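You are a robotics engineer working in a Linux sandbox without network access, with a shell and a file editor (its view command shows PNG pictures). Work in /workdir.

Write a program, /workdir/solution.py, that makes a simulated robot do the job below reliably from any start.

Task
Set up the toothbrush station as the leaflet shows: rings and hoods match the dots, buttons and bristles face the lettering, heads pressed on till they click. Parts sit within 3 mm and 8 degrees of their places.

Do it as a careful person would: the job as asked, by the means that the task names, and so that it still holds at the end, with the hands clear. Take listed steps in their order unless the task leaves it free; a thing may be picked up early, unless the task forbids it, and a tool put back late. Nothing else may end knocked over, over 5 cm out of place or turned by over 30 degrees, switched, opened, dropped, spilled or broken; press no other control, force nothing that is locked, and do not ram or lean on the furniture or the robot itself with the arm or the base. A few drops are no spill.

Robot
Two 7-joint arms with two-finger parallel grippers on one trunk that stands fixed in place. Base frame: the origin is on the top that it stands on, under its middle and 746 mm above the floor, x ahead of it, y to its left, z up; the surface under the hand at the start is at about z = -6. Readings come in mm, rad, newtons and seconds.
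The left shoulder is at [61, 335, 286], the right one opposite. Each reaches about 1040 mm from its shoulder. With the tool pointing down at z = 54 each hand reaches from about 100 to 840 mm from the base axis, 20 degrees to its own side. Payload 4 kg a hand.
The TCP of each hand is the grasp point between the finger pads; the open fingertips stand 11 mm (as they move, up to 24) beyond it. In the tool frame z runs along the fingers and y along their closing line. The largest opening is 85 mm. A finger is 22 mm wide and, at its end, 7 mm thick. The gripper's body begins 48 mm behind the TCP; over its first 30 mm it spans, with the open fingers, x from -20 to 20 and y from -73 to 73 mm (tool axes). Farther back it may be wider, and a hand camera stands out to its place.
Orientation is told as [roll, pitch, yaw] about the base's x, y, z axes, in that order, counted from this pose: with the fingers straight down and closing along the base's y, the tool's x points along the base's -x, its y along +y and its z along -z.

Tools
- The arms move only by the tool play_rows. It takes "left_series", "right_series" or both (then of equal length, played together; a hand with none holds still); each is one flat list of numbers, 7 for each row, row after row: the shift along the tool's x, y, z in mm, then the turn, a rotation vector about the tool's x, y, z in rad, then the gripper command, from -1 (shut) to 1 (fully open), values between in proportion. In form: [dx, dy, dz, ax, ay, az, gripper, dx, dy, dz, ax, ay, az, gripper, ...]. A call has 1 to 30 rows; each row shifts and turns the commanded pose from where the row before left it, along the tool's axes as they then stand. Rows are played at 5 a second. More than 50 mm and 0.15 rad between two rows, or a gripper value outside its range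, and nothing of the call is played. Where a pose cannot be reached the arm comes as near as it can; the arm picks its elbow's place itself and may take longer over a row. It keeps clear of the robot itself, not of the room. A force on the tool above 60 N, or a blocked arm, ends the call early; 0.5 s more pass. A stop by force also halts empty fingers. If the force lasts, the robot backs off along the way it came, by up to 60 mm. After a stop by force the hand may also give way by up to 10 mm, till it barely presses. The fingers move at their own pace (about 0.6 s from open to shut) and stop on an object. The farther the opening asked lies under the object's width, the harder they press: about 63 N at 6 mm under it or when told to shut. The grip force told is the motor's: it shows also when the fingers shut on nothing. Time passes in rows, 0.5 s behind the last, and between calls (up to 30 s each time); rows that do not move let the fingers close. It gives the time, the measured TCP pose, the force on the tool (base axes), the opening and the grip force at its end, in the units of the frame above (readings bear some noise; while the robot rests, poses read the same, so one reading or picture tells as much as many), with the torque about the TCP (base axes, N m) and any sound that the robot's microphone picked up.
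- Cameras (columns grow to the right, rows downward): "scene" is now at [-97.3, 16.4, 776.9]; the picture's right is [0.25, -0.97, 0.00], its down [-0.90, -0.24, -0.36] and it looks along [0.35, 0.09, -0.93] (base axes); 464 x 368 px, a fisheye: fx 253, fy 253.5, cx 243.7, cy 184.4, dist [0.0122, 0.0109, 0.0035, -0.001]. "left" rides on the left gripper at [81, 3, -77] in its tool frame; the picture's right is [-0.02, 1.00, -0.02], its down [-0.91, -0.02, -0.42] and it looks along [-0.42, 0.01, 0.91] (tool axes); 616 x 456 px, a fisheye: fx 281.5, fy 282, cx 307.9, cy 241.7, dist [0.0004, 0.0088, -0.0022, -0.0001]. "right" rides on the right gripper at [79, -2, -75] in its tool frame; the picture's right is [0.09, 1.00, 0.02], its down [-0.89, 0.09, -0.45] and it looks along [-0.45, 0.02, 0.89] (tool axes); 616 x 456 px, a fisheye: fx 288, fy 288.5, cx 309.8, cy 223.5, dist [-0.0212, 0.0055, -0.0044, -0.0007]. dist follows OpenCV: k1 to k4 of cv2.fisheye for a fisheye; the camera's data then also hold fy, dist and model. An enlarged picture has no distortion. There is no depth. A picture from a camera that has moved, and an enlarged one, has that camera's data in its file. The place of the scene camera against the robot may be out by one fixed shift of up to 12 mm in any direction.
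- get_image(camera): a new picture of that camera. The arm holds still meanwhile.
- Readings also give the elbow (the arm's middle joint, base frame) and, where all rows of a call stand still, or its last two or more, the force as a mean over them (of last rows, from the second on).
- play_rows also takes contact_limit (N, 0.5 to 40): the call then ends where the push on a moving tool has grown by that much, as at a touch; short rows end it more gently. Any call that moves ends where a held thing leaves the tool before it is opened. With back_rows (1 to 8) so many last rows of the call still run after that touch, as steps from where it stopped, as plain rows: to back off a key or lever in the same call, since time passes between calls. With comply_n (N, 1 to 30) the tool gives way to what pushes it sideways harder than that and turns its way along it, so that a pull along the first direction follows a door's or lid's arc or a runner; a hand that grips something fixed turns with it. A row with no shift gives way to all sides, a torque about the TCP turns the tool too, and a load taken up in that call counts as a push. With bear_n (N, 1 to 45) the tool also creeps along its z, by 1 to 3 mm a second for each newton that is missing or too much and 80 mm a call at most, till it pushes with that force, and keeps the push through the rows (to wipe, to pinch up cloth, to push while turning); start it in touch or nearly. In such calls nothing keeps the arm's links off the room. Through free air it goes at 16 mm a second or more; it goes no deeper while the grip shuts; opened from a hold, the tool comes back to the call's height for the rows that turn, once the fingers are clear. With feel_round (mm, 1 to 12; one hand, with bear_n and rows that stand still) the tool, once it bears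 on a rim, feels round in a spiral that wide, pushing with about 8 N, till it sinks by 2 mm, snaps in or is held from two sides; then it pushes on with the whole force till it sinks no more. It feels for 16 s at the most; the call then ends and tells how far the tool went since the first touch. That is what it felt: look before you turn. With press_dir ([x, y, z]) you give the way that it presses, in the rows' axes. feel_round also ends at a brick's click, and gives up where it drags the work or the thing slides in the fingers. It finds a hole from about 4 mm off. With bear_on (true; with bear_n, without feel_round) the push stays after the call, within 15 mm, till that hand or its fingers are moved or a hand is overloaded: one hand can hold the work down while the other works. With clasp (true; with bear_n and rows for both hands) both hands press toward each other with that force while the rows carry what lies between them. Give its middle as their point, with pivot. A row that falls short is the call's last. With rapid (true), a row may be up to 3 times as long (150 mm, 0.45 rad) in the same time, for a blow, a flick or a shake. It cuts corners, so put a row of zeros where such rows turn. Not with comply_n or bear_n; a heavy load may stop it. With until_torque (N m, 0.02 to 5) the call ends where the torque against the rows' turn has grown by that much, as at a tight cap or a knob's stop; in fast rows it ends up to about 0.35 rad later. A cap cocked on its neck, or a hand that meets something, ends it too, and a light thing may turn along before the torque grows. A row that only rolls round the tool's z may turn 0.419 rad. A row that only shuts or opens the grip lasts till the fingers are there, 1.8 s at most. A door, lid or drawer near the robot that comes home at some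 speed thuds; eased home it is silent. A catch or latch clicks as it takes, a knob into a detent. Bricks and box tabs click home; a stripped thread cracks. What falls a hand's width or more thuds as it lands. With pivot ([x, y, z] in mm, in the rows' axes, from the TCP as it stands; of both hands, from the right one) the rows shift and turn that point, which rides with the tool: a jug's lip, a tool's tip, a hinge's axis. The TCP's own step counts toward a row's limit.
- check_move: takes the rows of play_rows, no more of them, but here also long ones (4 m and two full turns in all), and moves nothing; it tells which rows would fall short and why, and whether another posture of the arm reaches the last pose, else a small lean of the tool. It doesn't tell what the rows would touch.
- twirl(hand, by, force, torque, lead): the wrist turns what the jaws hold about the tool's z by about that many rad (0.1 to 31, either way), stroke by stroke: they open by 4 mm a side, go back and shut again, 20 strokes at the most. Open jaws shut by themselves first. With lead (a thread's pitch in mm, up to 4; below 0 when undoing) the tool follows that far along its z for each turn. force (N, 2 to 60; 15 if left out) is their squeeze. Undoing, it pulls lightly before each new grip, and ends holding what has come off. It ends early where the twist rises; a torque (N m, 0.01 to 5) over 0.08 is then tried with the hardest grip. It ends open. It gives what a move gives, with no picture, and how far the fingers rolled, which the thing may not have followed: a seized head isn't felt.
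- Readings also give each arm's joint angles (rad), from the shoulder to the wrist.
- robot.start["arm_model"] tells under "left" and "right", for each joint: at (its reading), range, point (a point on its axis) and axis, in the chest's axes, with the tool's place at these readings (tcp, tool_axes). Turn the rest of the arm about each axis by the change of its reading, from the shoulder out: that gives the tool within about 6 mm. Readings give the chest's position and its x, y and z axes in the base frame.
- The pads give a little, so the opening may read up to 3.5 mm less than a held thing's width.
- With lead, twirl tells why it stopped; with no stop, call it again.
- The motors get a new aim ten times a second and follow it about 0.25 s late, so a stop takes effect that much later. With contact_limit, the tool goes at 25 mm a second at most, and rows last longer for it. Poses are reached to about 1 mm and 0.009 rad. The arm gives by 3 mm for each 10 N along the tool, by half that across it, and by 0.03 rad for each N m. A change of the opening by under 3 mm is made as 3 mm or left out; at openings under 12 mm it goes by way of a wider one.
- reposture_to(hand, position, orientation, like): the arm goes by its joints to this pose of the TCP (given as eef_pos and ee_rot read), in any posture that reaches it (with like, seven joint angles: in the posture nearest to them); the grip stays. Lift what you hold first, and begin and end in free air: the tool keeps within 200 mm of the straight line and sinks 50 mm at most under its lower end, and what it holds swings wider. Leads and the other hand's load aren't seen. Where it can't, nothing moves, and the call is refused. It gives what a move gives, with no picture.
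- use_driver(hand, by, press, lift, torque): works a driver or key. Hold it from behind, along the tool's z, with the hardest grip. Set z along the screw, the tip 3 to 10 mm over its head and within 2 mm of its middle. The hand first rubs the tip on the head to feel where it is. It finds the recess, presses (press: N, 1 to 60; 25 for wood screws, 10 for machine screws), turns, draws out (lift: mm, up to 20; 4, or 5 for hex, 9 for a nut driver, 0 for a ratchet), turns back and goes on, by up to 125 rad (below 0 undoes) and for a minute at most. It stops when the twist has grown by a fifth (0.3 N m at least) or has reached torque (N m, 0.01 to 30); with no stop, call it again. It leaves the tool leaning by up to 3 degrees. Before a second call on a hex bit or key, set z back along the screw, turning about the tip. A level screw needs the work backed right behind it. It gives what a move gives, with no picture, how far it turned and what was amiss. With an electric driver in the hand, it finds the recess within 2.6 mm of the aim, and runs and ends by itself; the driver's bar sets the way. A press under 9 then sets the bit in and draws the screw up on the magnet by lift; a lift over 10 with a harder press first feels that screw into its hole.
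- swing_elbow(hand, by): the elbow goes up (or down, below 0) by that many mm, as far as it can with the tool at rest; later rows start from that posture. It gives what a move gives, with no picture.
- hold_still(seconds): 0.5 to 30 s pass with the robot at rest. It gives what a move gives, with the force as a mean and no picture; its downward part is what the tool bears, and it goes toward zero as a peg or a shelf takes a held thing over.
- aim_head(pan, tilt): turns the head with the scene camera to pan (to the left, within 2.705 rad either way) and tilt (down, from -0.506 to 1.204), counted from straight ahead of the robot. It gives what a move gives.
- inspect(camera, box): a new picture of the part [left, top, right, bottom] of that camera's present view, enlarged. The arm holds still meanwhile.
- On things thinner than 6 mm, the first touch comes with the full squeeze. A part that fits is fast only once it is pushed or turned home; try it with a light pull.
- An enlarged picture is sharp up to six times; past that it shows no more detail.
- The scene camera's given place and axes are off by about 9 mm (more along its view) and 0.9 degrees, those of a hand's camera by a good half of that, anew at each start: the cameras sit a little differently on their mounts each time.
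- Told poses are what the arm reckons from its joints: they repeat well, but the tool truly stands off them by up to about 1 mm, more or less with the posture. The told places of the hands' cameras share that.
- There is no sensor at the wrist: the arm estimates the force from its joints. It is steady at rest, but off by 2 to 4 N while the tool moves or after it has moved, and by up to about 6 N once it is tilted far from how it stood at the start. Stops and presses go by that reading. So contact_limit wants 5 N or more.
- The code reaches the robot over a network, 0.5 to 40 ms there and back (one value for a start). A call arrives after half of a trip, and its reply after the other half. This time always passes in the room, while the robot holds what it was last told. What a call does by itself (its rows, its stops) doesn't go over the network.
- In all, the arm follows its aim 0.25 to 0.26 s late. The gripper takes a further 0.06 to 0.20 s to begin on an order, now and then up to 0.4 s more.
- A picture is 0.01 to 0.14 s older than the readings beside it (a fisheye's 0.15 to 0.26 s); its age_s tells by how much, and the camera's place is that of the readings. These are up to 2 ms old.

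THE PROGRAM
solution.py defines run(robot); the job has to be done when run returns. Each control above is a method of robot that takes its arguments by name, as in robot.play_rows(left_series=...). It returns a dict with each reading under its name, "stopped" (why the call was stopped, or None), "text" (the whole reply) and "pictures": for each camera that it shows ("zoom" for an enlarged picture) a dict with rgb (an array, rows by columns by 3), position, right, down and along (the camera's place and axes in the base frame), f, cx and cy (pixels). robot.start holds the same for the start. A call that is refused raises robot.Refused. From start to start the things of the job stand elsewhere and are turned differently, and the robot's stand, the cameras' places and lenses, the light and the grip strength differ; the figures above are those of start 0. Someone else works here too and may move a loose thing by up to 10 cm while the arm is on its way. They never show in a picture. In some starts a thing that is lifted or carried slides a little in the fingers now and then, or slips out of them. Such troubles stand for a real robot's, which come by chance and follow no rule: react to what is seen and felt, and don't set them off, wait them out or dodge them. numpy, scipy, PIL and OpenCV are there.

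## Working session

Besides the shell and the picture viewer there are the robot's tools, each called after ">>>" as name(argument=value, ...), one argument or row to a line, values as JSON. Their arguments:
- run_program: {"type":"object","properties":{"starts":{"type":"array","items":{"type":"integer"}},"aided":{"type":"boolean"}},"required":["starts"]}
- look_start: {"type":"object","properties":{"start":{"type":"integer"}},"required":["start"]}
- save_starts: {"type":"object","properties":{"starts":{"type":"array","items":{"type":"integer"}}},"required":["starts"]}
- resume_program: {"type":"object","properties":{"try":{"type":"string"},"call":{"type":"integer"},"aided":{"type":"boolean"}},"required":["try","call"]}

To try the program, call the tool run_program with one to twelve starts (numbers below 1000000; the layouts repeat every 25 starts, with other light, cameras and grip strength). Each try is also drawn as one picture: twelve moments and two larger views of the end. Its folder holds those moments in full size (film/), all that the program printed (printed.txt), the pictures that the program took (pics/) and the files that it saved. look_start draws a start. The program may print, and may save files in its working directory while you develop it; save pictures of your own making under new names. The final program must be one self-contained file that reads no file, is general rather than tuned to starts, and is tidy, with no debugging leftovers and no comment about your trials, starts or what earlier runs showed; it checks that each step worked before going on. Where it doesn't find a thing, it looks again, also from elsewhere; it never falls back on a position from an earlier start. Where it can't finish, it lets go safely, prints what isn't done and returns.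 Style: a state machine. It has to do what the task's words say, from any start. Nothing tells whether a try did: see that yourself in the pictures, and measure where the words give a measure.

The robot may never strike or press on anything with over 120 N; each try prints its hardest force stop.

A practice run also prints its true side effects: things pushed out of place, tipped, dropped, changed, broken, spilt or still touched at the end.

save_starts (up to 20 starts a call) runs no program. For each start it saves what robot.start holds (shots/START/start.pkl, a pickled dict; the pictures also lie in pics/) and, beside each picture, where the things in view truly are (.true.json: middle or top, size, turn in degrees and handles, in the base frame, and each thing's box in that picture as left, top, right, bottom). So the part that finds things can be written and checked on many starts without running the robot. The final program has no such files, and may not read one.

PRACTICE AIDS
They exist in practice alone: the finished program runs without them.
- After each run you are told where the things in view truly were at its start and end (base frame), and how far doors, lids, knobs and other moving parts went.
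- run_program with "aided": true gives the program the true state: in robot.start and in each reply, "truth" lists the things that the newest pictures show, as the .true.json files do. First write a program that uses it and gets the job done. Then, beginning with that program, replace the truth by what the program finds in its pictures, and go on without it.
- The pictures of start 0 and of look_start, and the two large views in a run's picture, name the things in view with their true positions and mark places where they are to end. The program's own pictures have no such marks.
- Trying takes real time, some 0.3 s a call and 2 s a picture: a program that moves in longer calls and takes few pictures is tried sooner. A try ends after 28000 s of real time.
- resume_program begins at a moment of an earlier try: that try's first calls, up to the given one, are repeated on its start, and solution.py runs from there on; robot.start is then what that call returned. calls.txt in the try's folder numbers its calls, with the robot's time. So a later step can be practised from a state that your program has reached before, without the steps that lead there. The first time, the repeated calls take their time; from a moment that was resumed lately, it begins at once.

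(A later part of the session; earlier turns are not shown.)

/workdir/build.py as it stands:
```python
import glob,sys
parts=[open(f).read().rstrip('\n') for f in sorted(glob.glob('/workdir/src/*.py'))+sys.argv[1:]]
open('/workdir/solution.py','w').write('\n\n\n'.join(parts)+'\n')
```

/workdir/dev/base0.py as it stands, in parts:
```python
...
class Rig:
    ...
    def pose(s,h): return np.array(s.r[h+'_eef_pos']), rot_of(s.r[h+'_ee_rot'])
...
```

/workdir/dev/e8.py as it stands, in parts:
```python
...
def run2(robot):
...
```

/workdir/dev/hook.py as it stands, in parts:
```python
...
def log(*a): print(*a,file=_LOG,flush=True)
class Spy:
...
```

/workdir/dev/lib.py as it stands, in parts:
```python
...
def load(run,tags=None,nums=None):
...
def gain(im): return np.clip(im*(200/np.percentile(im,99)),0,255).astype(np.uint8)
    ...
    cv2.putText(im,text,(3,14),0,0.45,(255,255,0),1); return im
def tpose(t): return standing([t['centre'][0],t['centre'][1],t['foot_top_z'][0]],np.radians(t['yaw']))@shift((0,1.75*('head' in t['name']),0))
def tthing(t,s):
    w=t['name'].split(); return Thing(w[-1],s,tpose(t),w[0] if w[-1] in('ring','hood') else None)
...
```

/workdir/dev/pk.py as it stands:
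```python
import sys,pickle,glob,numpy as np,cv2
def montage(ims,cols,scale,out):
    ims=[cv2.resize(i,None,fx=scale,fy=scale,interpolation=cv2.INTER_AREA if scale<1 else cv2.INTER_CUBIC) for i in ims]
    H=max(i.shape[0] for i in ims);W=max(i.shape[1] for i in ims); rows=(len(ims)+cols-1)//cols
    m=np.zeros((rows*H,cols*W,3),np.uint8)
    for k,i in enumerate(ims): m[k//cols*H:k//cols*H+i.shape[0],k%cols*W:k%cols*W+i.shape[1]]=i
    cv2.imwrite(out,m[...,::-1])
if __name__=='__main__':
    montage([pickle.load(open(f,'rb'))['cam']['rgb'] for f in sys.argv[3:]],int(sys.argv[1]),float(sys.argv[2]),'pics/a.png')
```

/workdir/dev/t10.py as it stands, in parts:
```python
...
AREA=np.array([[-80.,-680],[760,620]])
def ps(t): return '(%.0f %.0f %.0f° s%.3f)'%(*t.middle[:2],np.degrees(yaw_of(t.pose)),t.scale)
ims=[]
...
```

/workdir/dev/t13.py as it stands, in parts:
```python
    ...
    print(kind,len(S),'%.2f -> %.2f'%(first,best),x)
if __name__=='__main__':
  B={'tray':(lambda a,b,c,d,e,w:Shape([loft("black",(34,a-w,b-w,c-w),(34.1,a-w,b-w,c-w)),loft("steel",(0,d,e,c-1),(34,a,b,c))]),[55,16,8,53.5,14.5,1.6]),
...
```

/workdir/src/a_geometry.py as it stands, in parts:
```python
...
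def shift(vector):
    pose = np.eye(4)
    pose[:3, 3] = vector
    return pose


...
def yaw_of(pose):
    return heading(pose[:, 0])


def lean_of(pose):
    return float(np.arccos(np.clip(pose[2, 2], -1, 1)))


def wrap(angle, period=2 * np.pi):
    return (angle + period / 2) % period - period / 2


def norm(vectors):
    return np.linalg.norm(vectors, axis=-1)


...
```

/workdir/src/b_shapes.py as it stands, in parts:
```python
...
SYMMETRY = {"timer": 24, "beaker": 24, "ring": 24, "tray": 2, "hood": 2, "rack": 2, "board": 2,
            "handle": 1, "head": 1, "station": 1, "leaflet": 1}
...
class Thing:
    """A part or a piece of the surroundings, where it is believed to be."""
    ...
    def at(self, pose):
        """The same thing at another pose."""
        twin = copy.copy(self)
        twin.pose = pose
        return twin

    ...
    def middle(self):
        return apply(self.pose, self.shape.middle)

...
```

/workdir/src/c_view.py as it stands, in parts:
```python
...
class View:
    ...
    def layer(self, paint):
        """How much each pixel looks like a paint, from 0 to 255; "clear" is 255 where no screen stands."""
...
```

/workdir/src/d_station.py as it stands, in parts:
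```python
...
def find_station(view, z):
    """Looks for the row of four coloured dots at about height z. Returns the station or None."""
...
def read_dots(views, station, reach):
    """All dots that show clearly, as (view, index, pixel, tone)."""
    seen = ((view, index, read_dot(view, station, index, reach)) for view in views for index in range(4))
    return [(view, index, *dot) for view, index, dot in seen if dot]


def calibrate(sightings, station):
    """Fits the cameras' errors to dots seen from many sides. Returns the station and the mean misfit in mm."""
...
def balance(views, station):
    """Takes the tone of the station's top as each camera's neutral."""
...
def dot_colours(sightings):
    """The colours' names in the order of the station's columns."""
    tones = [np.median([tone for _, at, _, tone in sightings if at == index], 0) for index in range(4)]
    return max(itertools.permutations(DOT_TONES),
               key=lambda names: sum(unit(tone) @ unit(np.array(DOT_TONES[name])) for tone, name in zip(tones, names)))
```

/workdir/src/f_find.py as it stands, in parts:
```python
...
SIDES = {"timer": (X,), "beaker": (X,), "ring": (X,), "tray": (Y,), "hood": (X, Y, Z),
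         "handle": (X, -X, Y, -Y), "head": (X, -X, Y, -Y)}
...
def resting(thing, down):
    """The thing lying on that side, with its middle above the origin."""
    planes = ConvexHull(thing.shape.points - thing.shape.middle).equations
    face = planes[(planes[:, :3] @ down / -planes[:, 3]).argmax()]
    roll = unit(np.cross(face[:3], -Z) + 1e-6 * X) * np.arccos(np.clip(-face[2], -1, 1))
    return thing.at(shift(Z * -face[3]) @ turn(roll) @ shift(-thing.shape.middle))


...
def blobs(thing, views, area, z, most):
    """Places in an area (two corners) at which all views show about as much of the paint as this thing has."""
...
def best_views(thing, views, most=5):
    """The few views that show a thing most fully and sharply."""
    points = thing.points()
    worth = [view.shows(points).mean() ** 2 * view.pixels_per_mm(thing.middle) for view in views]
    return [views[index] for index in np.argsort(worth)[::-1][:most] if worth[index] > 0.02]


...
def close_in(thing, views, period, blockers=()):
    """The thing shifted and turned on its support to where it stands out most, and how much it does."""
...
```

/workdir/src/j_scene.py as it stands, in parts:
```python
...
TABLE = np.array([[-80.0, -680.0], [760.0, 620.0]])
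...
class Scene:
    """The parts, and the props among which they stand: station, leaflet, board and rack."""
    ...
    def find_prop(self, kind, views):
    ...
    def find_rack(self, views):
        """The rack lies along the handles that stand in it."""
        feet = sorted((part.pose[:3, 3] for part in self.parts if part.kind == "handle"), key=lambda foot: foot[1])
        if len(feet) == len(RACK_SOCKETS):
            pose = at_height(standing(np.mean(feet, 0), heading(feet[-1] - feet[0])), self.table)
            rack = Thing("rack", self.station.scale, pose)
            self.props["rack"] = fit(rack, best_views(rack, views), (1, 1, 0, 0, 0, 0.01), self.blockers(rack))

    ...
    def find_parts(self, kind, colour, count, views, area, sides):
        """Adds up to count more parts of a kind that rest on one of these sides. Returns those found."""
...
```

>>> run_program(
  starts=[25,26,27,28,29,30,31,32,33,34],
  aided=true,
)

```text
start 25: the program crashed; ended at 0 s after 0 calls; force stops 0; side effects: none; picture: runs/015_start25/film.png
truly, at the start (base frame, mm): toothbrush handle middle [209.0, 358.0, 83.0], turned -160.0 degrees; red ring middle [340.0, -335.0, 9.0], turned -38.0 degrees; red hood middle [236.0, -459.0, 9.0], turned 20.0 degrees; toothbrush handle middle [197.0, 301.0, 83.0], turned -134.0 degrees; yellow ring middle [325.0, -243.0, -1.0], turned -124.0 degrees; yellow hood middle [392.0, -116.0, 9.0], turned -3.0 degrees; toothbrush handle middle [185.0, 245.0, 83.0], turned 80.0 degrees; green ring middle [553.0, -370.0, -1.0], turned 92.0 degrees; green hood middle [377.0, -485.0, 19.0], turned 141.0 degrees; toothbrush handle middle [173.0, 189.0, 83.0], turned 46.0 degrees; blue ring middle [174.0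, -69.0, -1.0], turned -101.0 degrees; blue hood middle [148.0, -384.0, 9.0], turned 66.0 degrees; rinsing beaker middle [390.0, 494.0, 35.0], turned 147.0 degrees; rinsing beaker middle [364.0, 268.0, 35.0], turned -56.0 degrees; floss tray middle [20.0, -139.0, 12.0], turned 104.0 degrees; sand timer middle [437.0, 9.0, 31.0], turned -126.0 degrees
truly, at the end (base frame, mm): toothbrush handle middle [209.0, 358.0, 83.0], turned -160.0 degrees; red ring middle [340.0, -335.0, 9.0], turned -38.0 degrees; red hood middle [236.0, -459.0, 9.0], turned 20.0 degrees; toothbrush handle middle [197.0, 301.0, 83.0], turned -134.0 degrees; yellow ring middle [325.0, -243.0, -1.0], turned -124.0 degrees; yellow hood middle [392.0, -116.0, 9.0], turned -3.0 degrees; toothbrush handle middle [185.0, 245.0, 83.0], turned 80.0 degrees; green ring middle [553.0, -370.0, -1.0], turned 92.0 degrees; green hood middle [377.0, -485.0, 19.0], turned 141.0 degrees; toothbrush handle middle [173.0, 189.0, 83.0], turned 46.0 degrees; blue ring middle [174.0, -69.0, -1.0], turned -101.0 degrees; blue hood middle [148.0, -384.0, 9.0], turned 66.0 degrees; rinsing beaker middle [390.0, 494.0, 35.0], turned 147.0 degrees; rinsing beaker middle [364.0, 268.0, 35.0], turned -56.0 degrees; floss tray middle [20.0, -139.0, 12.0], turned 104.0 degrees; sand timer middle [437.0, 9.0, 31.0], turned -126.0 degrees
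Traceback (most recent call last):
KeyError: 'run'

start 26: the program crashed; ended at 0 s after 0 calls; force stops 0; side effects: none; picture: runs/015_start26/film.png
truly, at the start (base frame, mm): toothbrush handle middle [320.0, 260.0, 85.0], turned 82.0 degrees; red ring middle [362.0, -560.0, 2.0], turned -165.0 degrees; red hood middle [388.0, -364.0, 12.0], turned 164.0 degrees; toothbrush handle middle [312.0, 204.0, 85.0], turned 28.0 degrees; yellow hood middle [151.0, -524.0, 23.0], turned -131.0 degrees; toothbrush handle middle [305.0, 148.0, 85.0], turned -5.0 degrees; green ring middle [56.0, -476.0, 2.0], turned 131.0 degrees; green hood middle [389.0, -228.0, 12.0], turned -145.0 degrees; toothbrush handle middle [297.0, 92.0, 85.0], turned 82.0 degrees; blue ring middle [394.0, -425.0, 2.0], turned -150.0 degrees; blue hood middle [199.0, -358.0, 12.0], turned 49.0 degrees; rinsing beaker middle [437.0, 271.0, 37.0], turned -148.0 degrees; rinsing beaker middle [390.0, 73.0, 37.0], turned -105.0 degrees; floss tray middle [409.0, -485.0, 15.0], turned -158.0 degrees; sand timer middle [411.0, 176.0, 34.0], turned -159.0 degrees; brush head middle [277.0, -417.0, 47.0], turned -78.0 degrees
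truly, at the end (base frame, mm): toothbrush handle middle [320.0, 260.0, 85.0], turned 82.0 degrees; red ring middle [362.0, -560.0, 2.0], turned -165.0 degrees; red hood middle [388.0, -364.0, 12.0], turned 164.0 degrees; toothbrush handle middle [312.0, 204.0, 85.0], turned 28.0 degrees; yellow hood middle [151.0, -524.0, 23.0], turned -131.0 degrees; toothbrush handle middle [305.0, 148.0, 85.0], turned -5.0 degrees; green ring middle [56.0, -476.0, 2.0], turned 131.0 degrees; green hood middle [389.0, -228.0, 12.0], turned -145.0 degrees; toothbrush handle middle [297.0, 92.0, 85.0], turned 82.0 degrees; blue ring middle [394.0, -425.0, 2.0], turned -150.0 degrees; blue hood middle [199.0, -358.0, 12.0], turned 49.0 degrees; rinsing beaker middle [437.0, 271.0, 37.0], turned -148.0 degrees; rinsing beaker middle [390.0, 73.0, 37.0], turned -105.0 degrees; floss tray middle [409.0, -485.0, 15.0], turned -158.0 degrees; sand timer middle [411.0, 176.0, 34.0], turned -159.0 degrees; brush head middle [277.0, -417.0, 47.0], turned -78.0 degrees
Traceback (most recent call last):
KeyError: 'run'

start 27: the program crashed; ended at 0 s after 0 calls; force stops 0; side effects: none; picture: runs/015_start27/film.png
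truly, at the start (base frame, mm): toothbrush handle middle [305.0, 289.0, 74.0], turned 81.0 degrees; red ring middle [331.0, -489.0, -6.0], turned -156.0 degrees; red hood middle [203.0, -540.0, 4.0], turned 17.0 degrees; toothbrush handle middle [294.0, 236.0, 74.0], turned 137.0 degrees; yellow ring middle [411.0, -443.0, -6.0], turned 136.0 degrees; yellow hood middle [74.0, -473.0, 4.0], turned -148.0 degrees; toothbrush handle middle [282.0, 183.0, 74.0], turned -90.0 degrees; green ring middle [194.0, -445.0, 4.0], turned 46.0 degrees; green hood middle [188.0, -486.0, 14.0], turned 91.0 degrees; toothbrush handle middle [271.0, 130.0, 74.0], turned -153.0 degrees; blue ring middle [361.0, -181.0, -6.0], turned -76.0 degrees; blue hood middle [355.0, -272.0, 4.0], turned -108.0 degrees; rinsing beaker middle [431.0, 212.0, 28.0], turned 45.0 degrees; rinsing beaker middle [402.0, 94.0, 28.0], turned 86.0 degrees; floss tray middle [334.0, -403.0, 7.0], turned -109.0 degrees; sand timer middle [115.0, 122.0, 25.0], turned 36.0 degrees
truly, at the end (base frame, mm): toothbrush handle middle [305.0, 289.0, 74.0], turned 81.0 degrees; red ring middle [331.0, -489.0, -6.0], turned -156.0 degrees; red hood middle [203.0, -540.0, 4.0], turned 17.0 degrees; toothbrush handle middle [294.0, 236.0, 74.0], turned 137.0 degrees; yellow ring middle [411.0, -443.0, -6.0], turned 136.0 degrees; yellow hood middle [74.0, -473.0, 4.0], turned -148.0 degrees; toothbrush handle middle [282.0, 183.0, 74.0], turned -90.0 degrees; green ring middle [194.0, -445.0, 4.0], turned 46.0 degrees; green hood middle [188.0, -486.0, 14.0], turned 91.0 degrees; toothbrush handle middle [271.0, 130.0, 74.0], turned -153.0 degrees; blue ring middle [361.0, -181.0, -6.0], turned -76.0 degrees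; blue hood middle [355.0, -272.0, 4.0], turned -108.0 degrees; rinsing beaker middle [431.0, 212.0, 28.0], turned 45.0 degrees; rinsing beaker middle [402.0, 94.0, 28.0], turned 86.0 degrees; floss tray middle [334.0, -403.0, 7.0], turned -109.0 degrees; sand timer middle [115.0, 122.0, 25.0], turned 36.0 degrees
Traceback (most recent call last):
KeyError: 'run'

start 28: the program crashed; ended at 0 s after 0 calls; force stops 0; side effects: none; picture: runs/015_start28/film.png
truly, at the start (base frame, mm): toothbrush handle middle [270.0, 347.0, 78.0], turned 2.0 degrees; red ring middle [385.0, -374.0, 2.0], turned -33.0 degrees; red hood middle [125.0, -417.0, 11.0], turned -162.0 degrees; toothbrush handle middle [261.0, 296.0, 78.0], turned -14.0 degrees; yellow ring middle [405.0, -512.0, 2.0], turned -131.0 degrees; yellow hood middle [241.0, -332.0, 21.0], turned -86.0 degrees; toothbrush handle middle [252.0, 244.0, 78.0], turned -177.0 degrees; green ring middle [515.0, -394.0, 2.0], turned 11.0 degrees; green hood middle [108.0, -139.0, 11.0], turned 119.0 degrees; toothbrush handle middle [242.0, 193.0, 78.0], turned -19.0 degrees; blue ring middle [323.0, -556.0, 2.0], turned 160.0 degrees; blue hood middle [377.0, -324.0, 11.0], turned -83.0 degrees; rinsing beaker middle [103.0, 224.0, 34.0], turned 131.0 degrees; rinsing beaker middle [351.0, 235.0, 34.0], turned -23.0 degrees; floss tray middle [11.0, -199.0, 14.0], turned -109.0 degrees; sand timer middle [456.0, 294.0, 31.0], turned -102.0 degrees
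truly, at the end (base frame, mm): toothbrush handle middle [270.0, 347.0, 78.0], turned 2.0 degrees; red ring middle [385.0, -374.0, 2.0], turned -33.0 degrees; red hood middle [125.0, -417.0, 11.0], turned -162.0 degrees; toothbrush handle middle [261.0, 296.0, 78.0], turned -14.0 degrees; yellow ring middle [405.0, -512.0, 2.0], turned -131.0 degrees; yellow hood middle [241.0, -332.0, 21.0], turned -86.0 degrees; toothbrush handle middle [252.0, 244.0, 78.0], turned -177.0 degrees; green ring middle [515.0, -394.0, 2.0], turned 11.0 degrees; green hood middle [108.0, -139.0, 11.0], turned 119.0 degrees; toothbrush handle middle [242.0, 193.0, 78.0], turned -19.0 degrees; blue ring middle [323.0, -556.0, 2.0], turned 160.0 degrees; blue hood middle [377.0, -324.0, 11.0], turned -83.0 degrees; rinsing beaker middle [103.0, 224.0, 34.0], turned 131.0 degrees; rinsing beaker middle [351.0, 235.0, 34.0], turned -23.0 degrees; floss tray middle [11.0, -199.0, 14.0], turned -109.0 degrees; sand timer middle [456.0, 294.0, 31.0], turned -102.0 degrees
Traceback (most recent call last):
KeyError: 'run'

start 29: the program crashed; ended at 0 s after 0 calls; force stops 0; side effects: none; picture: runs/015_start29/film.png
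truly, at the start (base frame, mm): toothbrush handle middle [98.0, 222.0, 77.0], turned 8.0 degrees; red ring middle [336.0, -242.0, 9.0], turned -92.0 degrees; red hood middle [238.0, -189.0, 9.0], turned 84.0 degrees; toothbrush handle middle [106.0, 169.0, 77.0], turned 79.0 degrees; yellow ring middle [551.0, -448.0, -1.0], turned 106.0 degrees; yellow hood middle [291.0, -500.0, 9.0], turned 144.0 degrees; toothbrush handle middle [115.0, 116.0, 77.0], turned 109.0 degrees; green ring middle [605.0, -335.0, -1.0], turned -129.0 degrees; green hood middle [204.0, -11.0, 9.0], turned -19.0 degrees; toothbrush handle middle [123.0, 63.0, 78.0], turned -49.0 degrees; blue ring middle [200.0, -365.0, -1.0], turned 138.0 degrees; blue hood middle [385.0, -507.0, 9.0], turned 37.0 degrees; rinsing beaker middle [205.0, 350.0, 32.0], turned -82.0 degrees; rinsing beaker middle [298.0, 319.0, 32.0], turned 3.0 degrees; floss tray middle [508.0, -284.0, 11.0], turned -12.0 degrees; sand timer middle [418.0, -61.0, 29.0], turned -75.0 degrees
truly, at the end (base frame, mm): toothbrush handle middle [98.0, 222.0, 77.0], turned 8.0 degrees; red ring middle [336.0, -242.0, 9.0], turned -92.0 degrees; red hood middle [238.0, -189.0, 9.0], turned 84.0 degrees; toothbrush handle middle [106.0, 169.0, 77.0], turned 79.0 degrees; yellow ring middle [551.0, -448.0, -1.0], turned 106.0 degrees; yellow hood middle [291.0, -500.0, 9.0], turned 144.0 degrees; toothbrush handle middle [115.0, 116.0, 77.0], turned 109.0 degrees; green ring middle [605.0, -335.0, -1.0], turned -129.0 degrees; green hood middle [204.0, -11.0, 9.0], turned -19.0 degrees; toothbrush handle middle [123.0, 63.0, 78.0], turned -49.0 degrees; blue ring middle [200.0, -365.0, -1.0], turned 138.0 degrees; blue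 hood middle [385.0, -507.0, 9.0], turned 37.0 degrees; rinsing beaker middle [205.0, 350.0, 32.0], turned -82.0 degrees; rinsing beaker middle [298.0, 319.0, 32.0], turned 3.0 degrees; floss tray middle [508.0, -284.0, 11.0], turned -12.0 degrees; sand timer middle [418.0, -61.0, 29.0], turned -75.0 degrees
Traceback (most recent call last):
KeyError: 'run'

start 30: the program crashed; ended at 0 s after 0 calls; force stops 0; side effects: none; picture: runs/015_start30/film.png
truly, at the start (base frame, mm): toothbrush handle middle [261.0, 445.0, 76.0], turned 113.0 degrees; red ring middle [430.0, -172.0, -1.0], turned 175.0 degrees; red hood middle [301.0, -441.0, 18.0], turned -30.0 degrees; toothbrush handle middle [268.0, 393.0, 76.0], turned 128.0 degrees; yellow ring middle [303.0, -228.0, 8.0], turned -179.0 degrees; yellow hood middle [212.0, -359.0, 8.0], turned -1.0 degrees; toothbrush handle middle [275.0, 340.0, 76.0], turned 82.0 degrees; green ring middle [191.0, -268.0, -1.0], turned -49.0 degrees; green hood middle [205.0, -457.0, 8.0], turned 105.0 degrees; toothbrush handle middle [282.0, 288.0, 76.0], turned -170.0 degrees; blue ring middle [377.0, -227.0, 8.0], turned -78.0 degrees; blue hood middle [223.0, -244.0, 4.0], turned 153.0 degrees; rinsing beaker middle [433.0, 489.0, 31.0], turned 42.0 degrees; rinsing beaker middle [338.0, 422.0, 31.0], turned -20.0 degrees; floss tray middle [505.0, -220.0, 11.0], turned -101.0 degrees; sand timer middle [179.0, -16.0, 29.0], turned 127.0 degrees
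truly, at the end (base frame, mm): toothbrush handle middle [261.0, 445.0, 76.0], turned 113.0 degrees; red ring middle [430.0, -172.0, -1.0], turned 175.0 degrees; red hood middle [301.0, -441.0, 18.0], turned -30.0 degrees; toothbrush handle middle [268.0, 393.0, 76.0], turned 128.0 degrees; yellow ring middle [303.0, -228.0, 8.0], turned -179.0 degrees; yellow hood middle [212.0, -359.0, 8.0], turned -1.0 degrees; toothbrush handle middle [275.0, 340.0, 76.0], turned 82.0 degrees; green ring middle [191.0, -268.0, -1.0], turned -49.0 degrees; green hood middle [205.0, -457.0, 8.0], turned 105.0 degrees; toothbrush handle middle [282.0, 288.0, 76.0], turned -170.0 degrees; blue ring middle [377.0, -227.0, 8.0], turned -78.0 degrees; blue hood middle [223.0, -244.0, 4.0], turned 153.0 degrees; rinsing beaker middle [433.0, 489.0, 31.0], turned 42.0 degrees; rinsing beaker middle [338.0, 422.0, 31.0], turned -20.0 degrees; floss tray middle [505.0, -220.0, 11.0], turned -101.0 degrees; sand timer middle [179.0, -16.0, 29.0], turned 127.0 degrees
Traceback (most recent call last):
KeyError: 'run'

start 31: the program crashed; ended at 0 s after 0 calls; force stops 0; side effects: none; picture: runs/015_start31/film.png
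truly, at the start (base frame, mm): toothbrush handle middle [221.0, 325.0, 82.0], turned -79.0 degrees; red hood middle [126.0, -112.0, 14.0], turned 24.0 degrees; toothbrush handle middle [202.0, 275.0, 82.0], turned -103.0 degrees; yellow ring middle [370.0, -305.0, 4.0], turned 172.0 degrees; yellow hood middle [124.0, -232.0, 14.0], turned 63.0 degrees; toothbrush handle middle [182.0, 226.0, 82.0], turned -119.0 degrees; green ring middle [104.0, -60.0, 4.0], turned 80.0 degrees; green hood middle [236.0, -517.0, 14.0], turned -2.0 degrees; toothbrush handle middle [163.0, 176.0, 82.0], turned 12.0 degrees; blue ring middle [151.0, -278.0, 14.0], turned 43.0 degrees; blue hood middle [326.0, -388.0, 14.0], turned 70.0 degrees; rinsing beaker middle [387.0, 133.0, 37.0], turned -67.0 degrees; rinsing beaker middle [482.0, 333.0, 37.0], turned -174.0 degrees; floss tray middle [386.0, -81.0, 16.0], turned 95.0 degrees; sand timer middle [393.0, 218.0, 34.0], turned -68.0 degrees; brush head middle [265.0, -328.0, 47.0], turned -80.0 degrees
truly, at the end (base frame, mm): toothbrush handle middle [221.0, 325.0, 82.0], turned -79.0 degrees; red hood middle [126.0, -112.0, 14.0], turned 24.0 degrees; toothbrush handle middle [202.0, 275.0, 82.0], turned -103.0 degrees; yellow ring middle [370.0, -305.0, 4.0], turned 172.0 degrees; yellow hood middle [124.0, -232.0, 14.0], turned 63.0 degrees; toothbrush handle middle [182.0, 226.0, 82.0], turned -119.0 degrees; green ring middle [104.0, -60.0, 4.0], turned 80.0 degrees; green hood middle [236.0, -517.0, 14.0], turned -2.0 degrees; toothbrush handle middle [163.0, 176.0, 82.0], turned 12.0 degrees; blue ring middle [151.0, -278.0, 14.0], turned 43.0 degrees; blue hood middle [326.0, -388.0, 14.0], turned 70.0 degrees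; rinsing beaker middle [387.0, 133.0, 37.0], turned -67.0 degrees; rinsing beaker middle [482.0, 333.0, 37.0], turned -174.0 degrees; floss tray middle [386.0, -81.0, 16.0], turned 95.0 degrees; sand timer middle [393.0, 218.0, 34.0], turned -68.0 degrees; brush head middle [265.0, -328.0, 47.0], turned -80.0 degrees
Traceback (most recent call last):
KeyError: 'run'

start 32: the program crashed; ended at 0 s after 0 calls; force stops 0; side effects: none; picture: runs/015_start32/film.png
truly, at the start (base frame, mm): toothbrush handle middle [207.0, 356.0, 77.0], turned -80.0 degrees; red ring middle [168.0, -504.0, -3.0], turned 94.0 degrees; red hood middle [486.0, -283.0, 7.0], turned -158.0 degrees; toothbrush handle middle [198.0, 302.0, 77.0], turned 130.0 degrees; yellow ring middle [364.0, -180.0, -3.0], turned 23.0 degrees; yellow hood middle [414.0, -296.0, 7.0], turned -5.0 degrees; toothbrush handle middle [190.0, 248.0, 77.0], turned 108.0 degrees; green ring middle [319.0, -581.0, -3.0], turned -65.0 degrees; green hood middle [473.0, -433.0, 7.0], turned -84.0 degrees; toothbrush handle middle [181.0, 194.0, 77.0], turned -114.0 degrees; blue ring middle [253.0, -509.0, -3.0], turned 107.0 degrees; blue hood middle [170.0, -377.0, 7.0], turned -11.0 degrees; rinsing beaker middle [342.0, 362.0, 31.0], turned -20.0 degrees; rinsing beaker middle [385.0, 283.0, 31.0], turned -42.0 degrees; floss tray middle [55.0, -156.0, 9.0], turned 32.0 degrees; sand timer middle [40.0, 124.0, 28.0], turned 94.0 degrees
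truly, at the end (base frame, mm): toothbrush handle middle [207.0, 356.0, 77.0], turned -80.0 degrees; red ring middle [168.0, -504.0, -3.0], turned 94.0 degrees; red hood middle [486.0, -283.0, 7.0], turned -158.0 degrees; toothbrush handle middle [198.0, 302.0, 77.0], turned 130.0 degrees; yellow ring middle [364.0, -180.0, -3.0], turned 23.0 degrees; yellow hood middle [414.0, -296.0, 7.0], turned -5.0 degrees; toothbrush handle middle [190.0, 248.0, 77.0], turned 108.0 degrees; green ring middle [319.0, -581.0, -3.0], turned -65.0 degrees; green hood middle [473.0, -433.0, 7.0], turned -84.0 degrees; toothbrush handle middle [181.0, 194.0, 77.0], turned -114.0 degrees; blue ring middle [253.0, -509.0, -3.0], turned 107.0 degrees; blue hood middle [170.0, -377.0, 7.0], turned -11.0 degrees; rinsing beaker middle [342.0, 362.0, 31.0], turned -20.0 degrees; rinsing beaker middle [385.0, 283.0, 31.0], turned -42.0 degrees; floss tray middle [55.0, -156.0, 9.0], turned 32.0 degrees; sand timer middle [40.0, 124.0, 28.0], turned 94.0 degrees
Traceback (most recent call last):
KeyError: 'run'

start 33: the program crashed; ended at 0 s after 0 calls; force stops 0; side effects: none; picture: runs/015_start33/film.png
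truly, at the start (base frame, mm): toothbrush handle middle [314.0, 412.0, 76.0], turned 43.0 degrees; red ring middle [430.0, -170.0, -1.0], turned -17.0 degrees; red hood middle [153.0, -220.0, 9.0], turned -13.0 degrees; toothbrush handle middle [299.0, 362.0, 76.0], turned 169.0 degrees; yellow ring middle [210.0, -135.0, -1.0], turned -17.0 degrees; yellow hood middle [209.0, -476.0, 9.0], turned 161.0 degrees; toothbrush handle middle [285.0, 312.0, 76.0], turned 83.0 degrees; green ring middle [128.0, -389.0, -1.0], turned 160.0 degrees; green hood middle [389.0, -491.0, 9.0], turned -62.0 degrees; toothbrush handle middle [270.0, 261.0, 77.0], turned -3.0 degrees; blue ring middle [214.0, -337.0, -1.0], turned 73.0 degrees; blue hood middle [228.0, -390.0, 9.0], turned -16.0 degrees; rinsing beaker middle [144.0, 50.0, 32.0], turned 126.0 degrees; rinsing beaker middle [419.0, 311.0, 32.0], turned -179.0 degrees; floss tray middle [575.0, -340.0, 11.0], turned 164.0 degrees; sand timer middle [67.0, 225.0, 29.0], turned -105.0 degrees
truly, at the end (base frame, mm): toothbrush handle middle [314.0, 412.0, 76.0], turned 43.0 degrees; red ring middle [430.0, -170.0, -1.0], turned -17.0 degrees; red hood middle [153.0, -220.0, 9.0], turned -13.0 degrees; toothbrush handle middle [299.0, 362.0, 76.0], turned 169.0 degrees; yellow ring middle [210.0, -135.0, -1.0], turned -17.0 degrees; yellow hood middle [209.0, -476.0, 9.0], turned 161.0 degrees; toothbrush handle middle [285.0, 312.0, 76.0], turned 83.0 degrees; green ring middle [128.0, -389.0, -1.0], turned 160.0 degrees; green hood middle [389.0, -491.0, 9.0], turned -62.0 degrees; toothbrush handle middle [270.0, 261.0, 77.0], turned -3.0 degrees; blue ring middle [214.0, -337.0, -1.0], turned 73.0 degrees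; blue hood middle [228.0, -390.0, 9.0], turned -16.0 degrees; rinsing beaker middle [144.0, 50.0, 32.0], turned 126.0 degrees; rinsing beaker middle [419.0, 311.0, 32.0], turned -179.0 degrees; floss tray middle [575.0, -340.0, 11.0], turned 164.0 degrees; sand timer middle [67.0, 225.0, 29.0], turned -105.0 degrees
Traceback (most recent call last):
KeyError: 'run'

start 34: the program crashed; ended at 0 s after 0 calls; force stops 0; side effects: none; picture: runs/015_start34/film.png
truly, at the start (base frame, mm): toothbrush handle middle [217.0, 455.0, 78.0], turned -91.0 degrees; red ring middle [219.0, -255.0, -5.0], turned 44.0 degrees; red hood middle [261.0, -434.0, 15.0], turned -108.0 degrees; toothbrush handle middle [231.0, 400.0, 78.0], turned 76.0 degrees; yellow ring middle [207.0, -67.0, -5.0], turned -39.0 degrees; yellow hood middle [403.0, -425.0, 15.0], turned 171.0 degrees; toothbrush handle middle [244.0, 345.0, 78.0], turned -85.0 degrees; green ring middle [100.0, -223.0, -5.0], turned -64.0 degrees; green hood middle [155.0, -103.0, 6.0], turned -166.0 degrees; toothbrush handle middle [257.0, 290.0, 78.0], turned 6.0 degrees; blue ring middle [401.0, 49.0, -5.0], turned 167.0 degrees; blue hood middle [464.0, -401.0, 6.0], turned 40.0 degrees; rinsing beaker middle [384.0, 377.0, 30.0], turned -9.0 degrees; rinsing beaker middle [381.0, 302.0, 30.0], turned 152.0 degrees; floss tray middle [583.0, -283.0, 8.0], turned 145.0 degrees; sand timer middle [167.0, -4.0, 27.0], turned 154.0 degrees
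truly, at the end (base frame, mm): toothbrush handle middle [217.0, 455.0, 78.0], turned -91.0 degrees; red ring middle [219.0, -255.0, -5.0], turned 44.0 degrees; red hood middle [261.0, -434.0, 15.0], turned -108.0 degrees; toothbrush handle middle [231.0, 400.0, 78.0], turned 76.0 degrees; yellow ring middle [207.0, -67.0, -5.0], turned -39.0 degrees; yellow hood middle [403.0, -425.0, 15.0], turned 171.0 degrees; toothbrush handle middle [244.0, 345.0, 78.0], turned -85.0 degrees; green ring middle [100.0, -223.0, -5.0], turned -64.0 degrees; green hood middle [155.0, -103.0, 6.0], turned -166.0 degrees; toothbrush handle middle [257.0, 290.0, 78.0], turned 6.0 degrees; blue ring middle [401.0, 49.0, -5.0], turned 167.0 degrees; blue hood middle [464.0, -401.0, 6.0], turned 40.0 degrees; rinsing beaker middle [384.0, 377.0, 30.0], turned -9.0 degrees; rinsing beaker middle [381.0, 302.0, 30.0], turned 152.0 degrees; floss tray middle [583.0, -283.0, 8.0], turned 145.0 degrees; sand timer middle [167.0, -4.0, 27.0], turned 154.0 degrees
Traceback (most recent call last):
KeyError: 'run'
```

```bash
cd /workdir && cat >> dev/hook.py <<'E'
if 'run' in globals(): run2=run
def run(robot):
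    robot=Spy(robot); t0=time.time()
    try: run2(robot)
    except Exception:
        import traceback; print(traceback.format_exc()[-700:]); log(traceback.format_exc())
    log('wall',time.time()-t0,'cpu',time.process_time())
E
cat >> build.py <<'E'
import runpy
assert callable(runpy.run_path('/workdir/solution.py')['run'])
E
rm -rf runs/015_*; python build.py dev/hook.py dev/e8.py; rm -f log.txt; python -m pyflakes solution.py 2>&1 | head
```

```text
python3.13: No module named pyflakes
```

>>> run_program(
  starts=[30,26],
  aided=true,
)

```text
start 30: the program ran to its end; ended at 110 s after 95 calls; force stops 0; side effects: none; picture: runs/016_start30/film.png
truly, at the start (base frame, mm): toothbrush handle middle [261.0, 445.0, 76.0], turned 113.0 degrees; red ring middle [430.0, -172.0, -1.0], turned 175.0 degrees; red hood middle [301.0, -441.0, 18.0], turned -30.0 degrees; toothbrush handle middle [268.0, 393.0, 76.0], turned 128.0 degrees; yellow ring middle [303.0, -228.0, 8.0], turned -179.0 degrees; yellow hood middle [212.0, -359.0, 8.0], turned -1.0 degrees; toothbrush handle middle [275.0, 340.0, 76.0], turned 82.0 degrees; green ring middle [191.0, -268.0, -1.0], turned -49.0 degrees; green hood middle [205.0, -457.0, 8.0], turned 105.0 degrees; toothbrush handle middle [282.0, 288.0, 76.0], turned -170.0 degrees; blue ring middle [377.0, -227.0, 8.0], turned -78.0 degrees; blue hood middle [223.0, -244.0, 4.0], turned 153.0 degrees; rinsing beaker middle [433.0, 489.0, 31.0], turned 42.0 degrees; rinsing beaker middle [338.0, 422.0, 31.0], turned -20.0 degrees; floss tray middle [505.0, -220.0, 11.0], turned -101.0 degrees; sand timer middle [179.0, -16.0, 29.0], turned 127.0 degrees
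truly, at the end (base frame, mm): toothbrush handle middle [261.0, 445.0, 76.0], turned 113.0 degrees; red ring middle [430.0, -172.0, -1.0], turned 175.0 degrees; red hood middle [301.0, -441.0, 18.0], turned -30.0 degrees; toothbrush handle middle [268.0, 393.0, 76.0], turned 128.0 degrees; yellow ring middle [303.0, -228.0, 8.0], turned -179.0 degrees; yellow hood middle [212.0, -359.0, 8.0], turned -1.0 degrees; toothbrush handle middle [275.0, 340.0, 76.0], turned 82.0 degrees; green ring middle [191.0, -268.0, -1.0], turned -49.0 degrees; green hood middle [205.0, -457.0, 8.0], turned 105.0 degrees; toothbrush handle middle [282.0, 288.0, 76.0], turned -170.0 degrees; blue ring middle [377.0, -227.0, 8.0], turned -78.0 degrees; blue hood middle [223.0, -244.0, 4.0], turned 153.0 degrees; rinsing beaker middle [433.0, 489.0, 31.0], turned 42.0 degrees; rinsing beaker middle [338.0, 422.0, 31.0], turned -20.0 degrees; floss tray middle [505.0, -220.0, 11.0], turned -101.0 degrees; sand timer middle [179.0, -16.0, 29.0], turned 127.0 degrees

start 26: the program ran to its end; ended at 108 s after 94 calls; force stops 0; side effects: none; picture: runs/016_start26/film.png
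truly, at the start (base frame, mm): toothbrush handle middle [320.0, 260.0, 85.0], turned 82.0 degrees; red ring middle [362.0, -560.0, 2.0], turned -165.0 degrees; red hood middle [388.0, -364.0, 12.0], turned 164.0 degrees; toothbrush handle middle [312.0, 204.0, 85.0], turned 28.0 degrees; yellow hood middle [151.0, -524.0, 23.0], turned -131.0 degrees; toothbrush handle middle [305.0, 148.0, 85.0], turned -5.0 degrees; green ring middle [56.0, -476.0, 2.0], turned 131.0 degrees; green hood middle [389.0, -228.0, 12.0], turned -145.0 degrees; toothbrush handle middle [297.0, 92.0, 85.0], turned 82.0 degrees; blue ring middle [394.0, -425.0, 2.0], turned -150.0 degrees; blue hood middle [199.0, -358.0, 12.0], turned 49.0 degrees; rinsing beaker middle [437.0, 271.0, 37.0], turned -148.0 degrees; rinsing beaker middle [390.0, 73.0, 37.0], turned -105.0 degrees; floss tray middle [409.0, -485.0, 15.0], turned -158.0 degrees; sand timer middle [411.0, 176.0, 34.0], turned -159.0 degrees; brush head middle [277.0, -417.0, 47.0], turned -78.0 degrees
truly, at the end (base frame, mm): toothbrush handle middle [320.0, 260.0, 85.0], turned 82.0 degrees; red ring middle [362.0, -560.0, 2.0], turned -165.0 degrees; red hood middle [388.0, -364.0, 12.0], turned 164.0 degrees; toothbrush handle middle [312.0, 204.0, 85.0], turned 28.0 degrees; yellow ring middle [25.0, -242.0, 2.0], turned -99.0 degrees; yellow hood middle [151.0, -524.0, 23.0], turned -131.0 degrees; toothbrush handle middle [305.0, 148.0, 85.0], turned -5.0 degrees; green ring middle [56.0, -476.0, 2.0], turned 131.0 degrees; green hood middle [389.0, -228.0, 12.0], turned -145.0 degrees; toothbrush handle middle [297.0, 92.0, 85.0], turned 82.0 degrees; blue ring middle [394.0, -425.0, 2.0], turned -150.0 degrees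; blue hood middle [199.0, -358.0, 12.0], turned 49.0 degrees; rinsing beaker middle [437.0, 271.0, 37.0], turned -148.0 degrees; rinsing beaker middle [390.0, 73.0, 37.0], turned -105.0 degrees; floss tray middle [409.0, -485.0, 15.0], turned -158.0 degrees; sand timer middle [411.0, 176.0, 34.0], turned -159.0 degrees
```

```bash
cd /workdir && tail -1 runs/016_start30/log.txt; grep -c look runs/016_start*/log.txt; grep '^\[' runs/016_start26/log.txt | cut -c1-90; cd dev; cat > t14.py <<'E'
from lib import *
def ps(t): return '(%.0f %.0f %.0f° s%.3f)'%(*t.middle[:2],np.degrees(yaw_of(t.pose)),t.scale)
def prep(run):
    V=load(run,['wide','tile','cal','SURVEY']); cams={}
    for v in V: v.camera=cams.setdefault(v.camera.name,v.camera)
    st=next(s for s in(find_station(v,28) for v in V[::-1]) if s)
    for r in(20,5): S=read_dots(V,st,r); st,e=calibrate(S,st)
    balance(V,st); T=[]
    for v in V:
        for t in v.truth or []:
            if not any(u['name']==t['name'] and norm(np.array(u['centre'])-t['centre'])<4 for u in T): T.append(t)
    print(run,len(V),len(S),'%.2f'%e,st.pose[:3,3],'%.3f'%st.scale,[t['foot_top_z'][0] for t in T if 'timer' in t['name']],dot_colours(S))
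    return V,T,st
def report(sc,found,n,T):
    out=[]
    for g in found:
        c=[tthing(t,g.scale) for t in T if t['name'].endswith(str(g))]
        if not c: out.append('?'); continue
        t=min(c,key=lambda t:norm(g.middle-t.middle))
        out.append('%.1f'%norm(g.middle-t.middle)+('/%.0f°'%np.degrees(wrap(yaw_of(g.pose)-yaw_of(t.pose),2*np.pi/SYMMETRY[g.kind])) if SYMMETRY[g.kind]<3 else '')+('L%.1f'%lean_of(g.pose) if lean_of(g.pose)>.2 else ''))
    rest=[r for r,t in sc.rated if all(norm(t.middle-g.middle)>13 for g in found)]
    return ' '.join(out)+' %.2f>%.2f'%(min([r for r,t in sc.rated if t in found]+[9]),max(rest+[0]))+(' MISSING' if len(found)<n else '')
if __name__=='__main__':
  for run in sys.argv[1:]:
    V,T,st=prep(run); sc=Scene(st); t0=time.time()
    for k in('leaflet','board'): sc.find_prop(k,V); print(k,ps(sc.props[k]),end=' | ')
    for kind,col,n in[('handle',None,4),('beaker',None,2),('timer',None,1),('tray',None,1),('head',None,4)]+[(k,c,1) for k in('hood','ring') for c in('red','yellow','green','blue')]:
        f=sc.find_parts(kind,col,n,V,TABLE,(-Z,*SIDES[kind]) if kind=='hood' else(-Z,)); print(col or '',kind,report(sc,f,n,T),end=' |')
        if kind=='handle': sc.find_rack(V)
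    print(' %.0fs'%(time.time()-t0))
E
python t14.py 016_start30 016_start26
```

```text
wall 83.83484196662903 cpu 2.583533206
runs/016_start26/log.txt:70
runs/016_start30/log.txt:71
[180.58 432.31 331.15] [-0.19 -0.46  0.    2.19  0.41  1.51 -1.81]
[392.32 409.39 331.15] [ 0.37 -0.2   0.    2.04 -0.19  0.91  0.45]
[372.32 119.39 331.15] [-0.85 -0.05  0.    1.92  0.37  1.02 -1.  ]
[159.36 147.67 331.15] [-0.51 -0.49  0.    2.2  -0.38  1.24  1.15]
[ 236.47 -170.51  250.45] [-1.17  0.56  0.    1.29 -0.1   1.29  1.45]
[ 258.87 -299.02  264.63] None
[ 226.64 -159.38  184.23] [-1.48  0.52  0.    1.67  0.53  0.89 -1.6 ]
[ 282.88 -143.21  222.16] [-1.17  0.62  0.    1.26  0.07  1.33 -2.39]
[ 179.56 -463.81  338.31] [-0.06 -0.47  0.    2.17 -0.42  1.43  1.56]
[ 423.81 -410.43  338.31] [-0.33 -0.13  0.    1.96  0.17  0.91 -0.4 ]
[ 403.81 -120.43  338.31] [ 0.77 -0.    0.    1.85 -0.34  1.01  0.91]
[ 160.43 -116.18  338.31] [ 0.72 -0.44  0.    2.15  0.34  1.16 -0.95]
[ 214.63 -136.68  249.57] [ 0.78 -0.06  0.    2.12  0.11  1.11 -1.87]
[260.14   3.59 252.91] [ 1.12  0.41  0.    1.56 -0.11  1.41 -0.42]
[ 248.17 -159.95  191.86] None
[ 290.43 -202.43  221.89] [ 0.62  0.02  0.    2.15 -0.12  1.    1.88]
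016_start30 71 46 0.13 [285.82  20.79  -5.73] 0.945 [-5.0] ('red', 'yellow', 'green', 'blue')
leaflet (501 143 -75° s1.002) | board (345 -325 93° s1.038) |  handle 0.7/1° 0.8/1° 0.7/-1° 1.1/-1° 0.88>0.34 | beaker 0.4 0.5 1.22>0.00 | timer 0.6 1.30>0.00 | tray 1.4/0° 1.00>0.43 | head ? ? ? ? 1.13>0.48 |red hood 0.4/4° 1.23>0.57 |yellow hood 1.5/-2° 1.00>0.52 |green hood 1.3/-1° 0.89>0.50 |blue hood 5.3/22°L1.6 1.30>0.51 |red ring 1.2 1.34>0.30 |yellow ring 1.5 1.20>0.35 |green ring 0.9 1.37>0.33 |blue ring 1.3 1.01>0.33 | 23s
016_start26 70 48 0.16 [ 277.04 -155.39   -2.24] 1.005 [-2.0] ('red', 'yellow', 'green', 'blue')Traceback (most recent call last):
  File "/workdir/dev/t14.py", line 26, in <module>
    for k in('leaflet','board'): sc.find_prop(k,V); print(k,ps(sc.props[k]),end=' | ')
                                                               ~~~~~~~~^^^
KeyError: 'leaflet'
```

```bash
cd /workdir/dev; cat > t15.py <<'E'
from t14 import *
V,T,st=prep(sys.argv[1]); sc=Scene(st)
model=resting(Thing('leaflet',1.0,np.eye(4)),-Z)
for place,b in blobs(model,V,TABLE,sc.table,4):
    g=model.at(shift(place+Z*sc.table)@model.pose); g,so=close_in(g,best_views(g,V,10),2*np.pi); print(place,b,ps(g),so)
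W=[v for v in V if v.tag=='wide']
montage([gain(v.raw) for v in W]+[np.dstack([v.layer('white')]*3) for v in W],8,0.28,'/workdir/pics/a.png')
E
python t15.py 016_start26
```

```text
016_start26 70 48 0.16 [ 277.04 -155.39   -2.24] 1.005 [-2.0] ('red', 'yellow', 'green', 'blue')
[ 747.88 -187.22    0.  ] 0.33474678 (672 -118 -10° s0.938) 0.22183323009616362
[491.63 601.24   0.  ] 0.31229872 (381 607 -8° s1.090) 0.6217468827962875
[-80.   601.24   0.  ] 0.20900065 (36 657 -9° s1.076) 0.36222315863739674
[-80.   167.59   0.  ] 0.16902134 (-145 217 -99° s0.975) 0.5080401469645888
```

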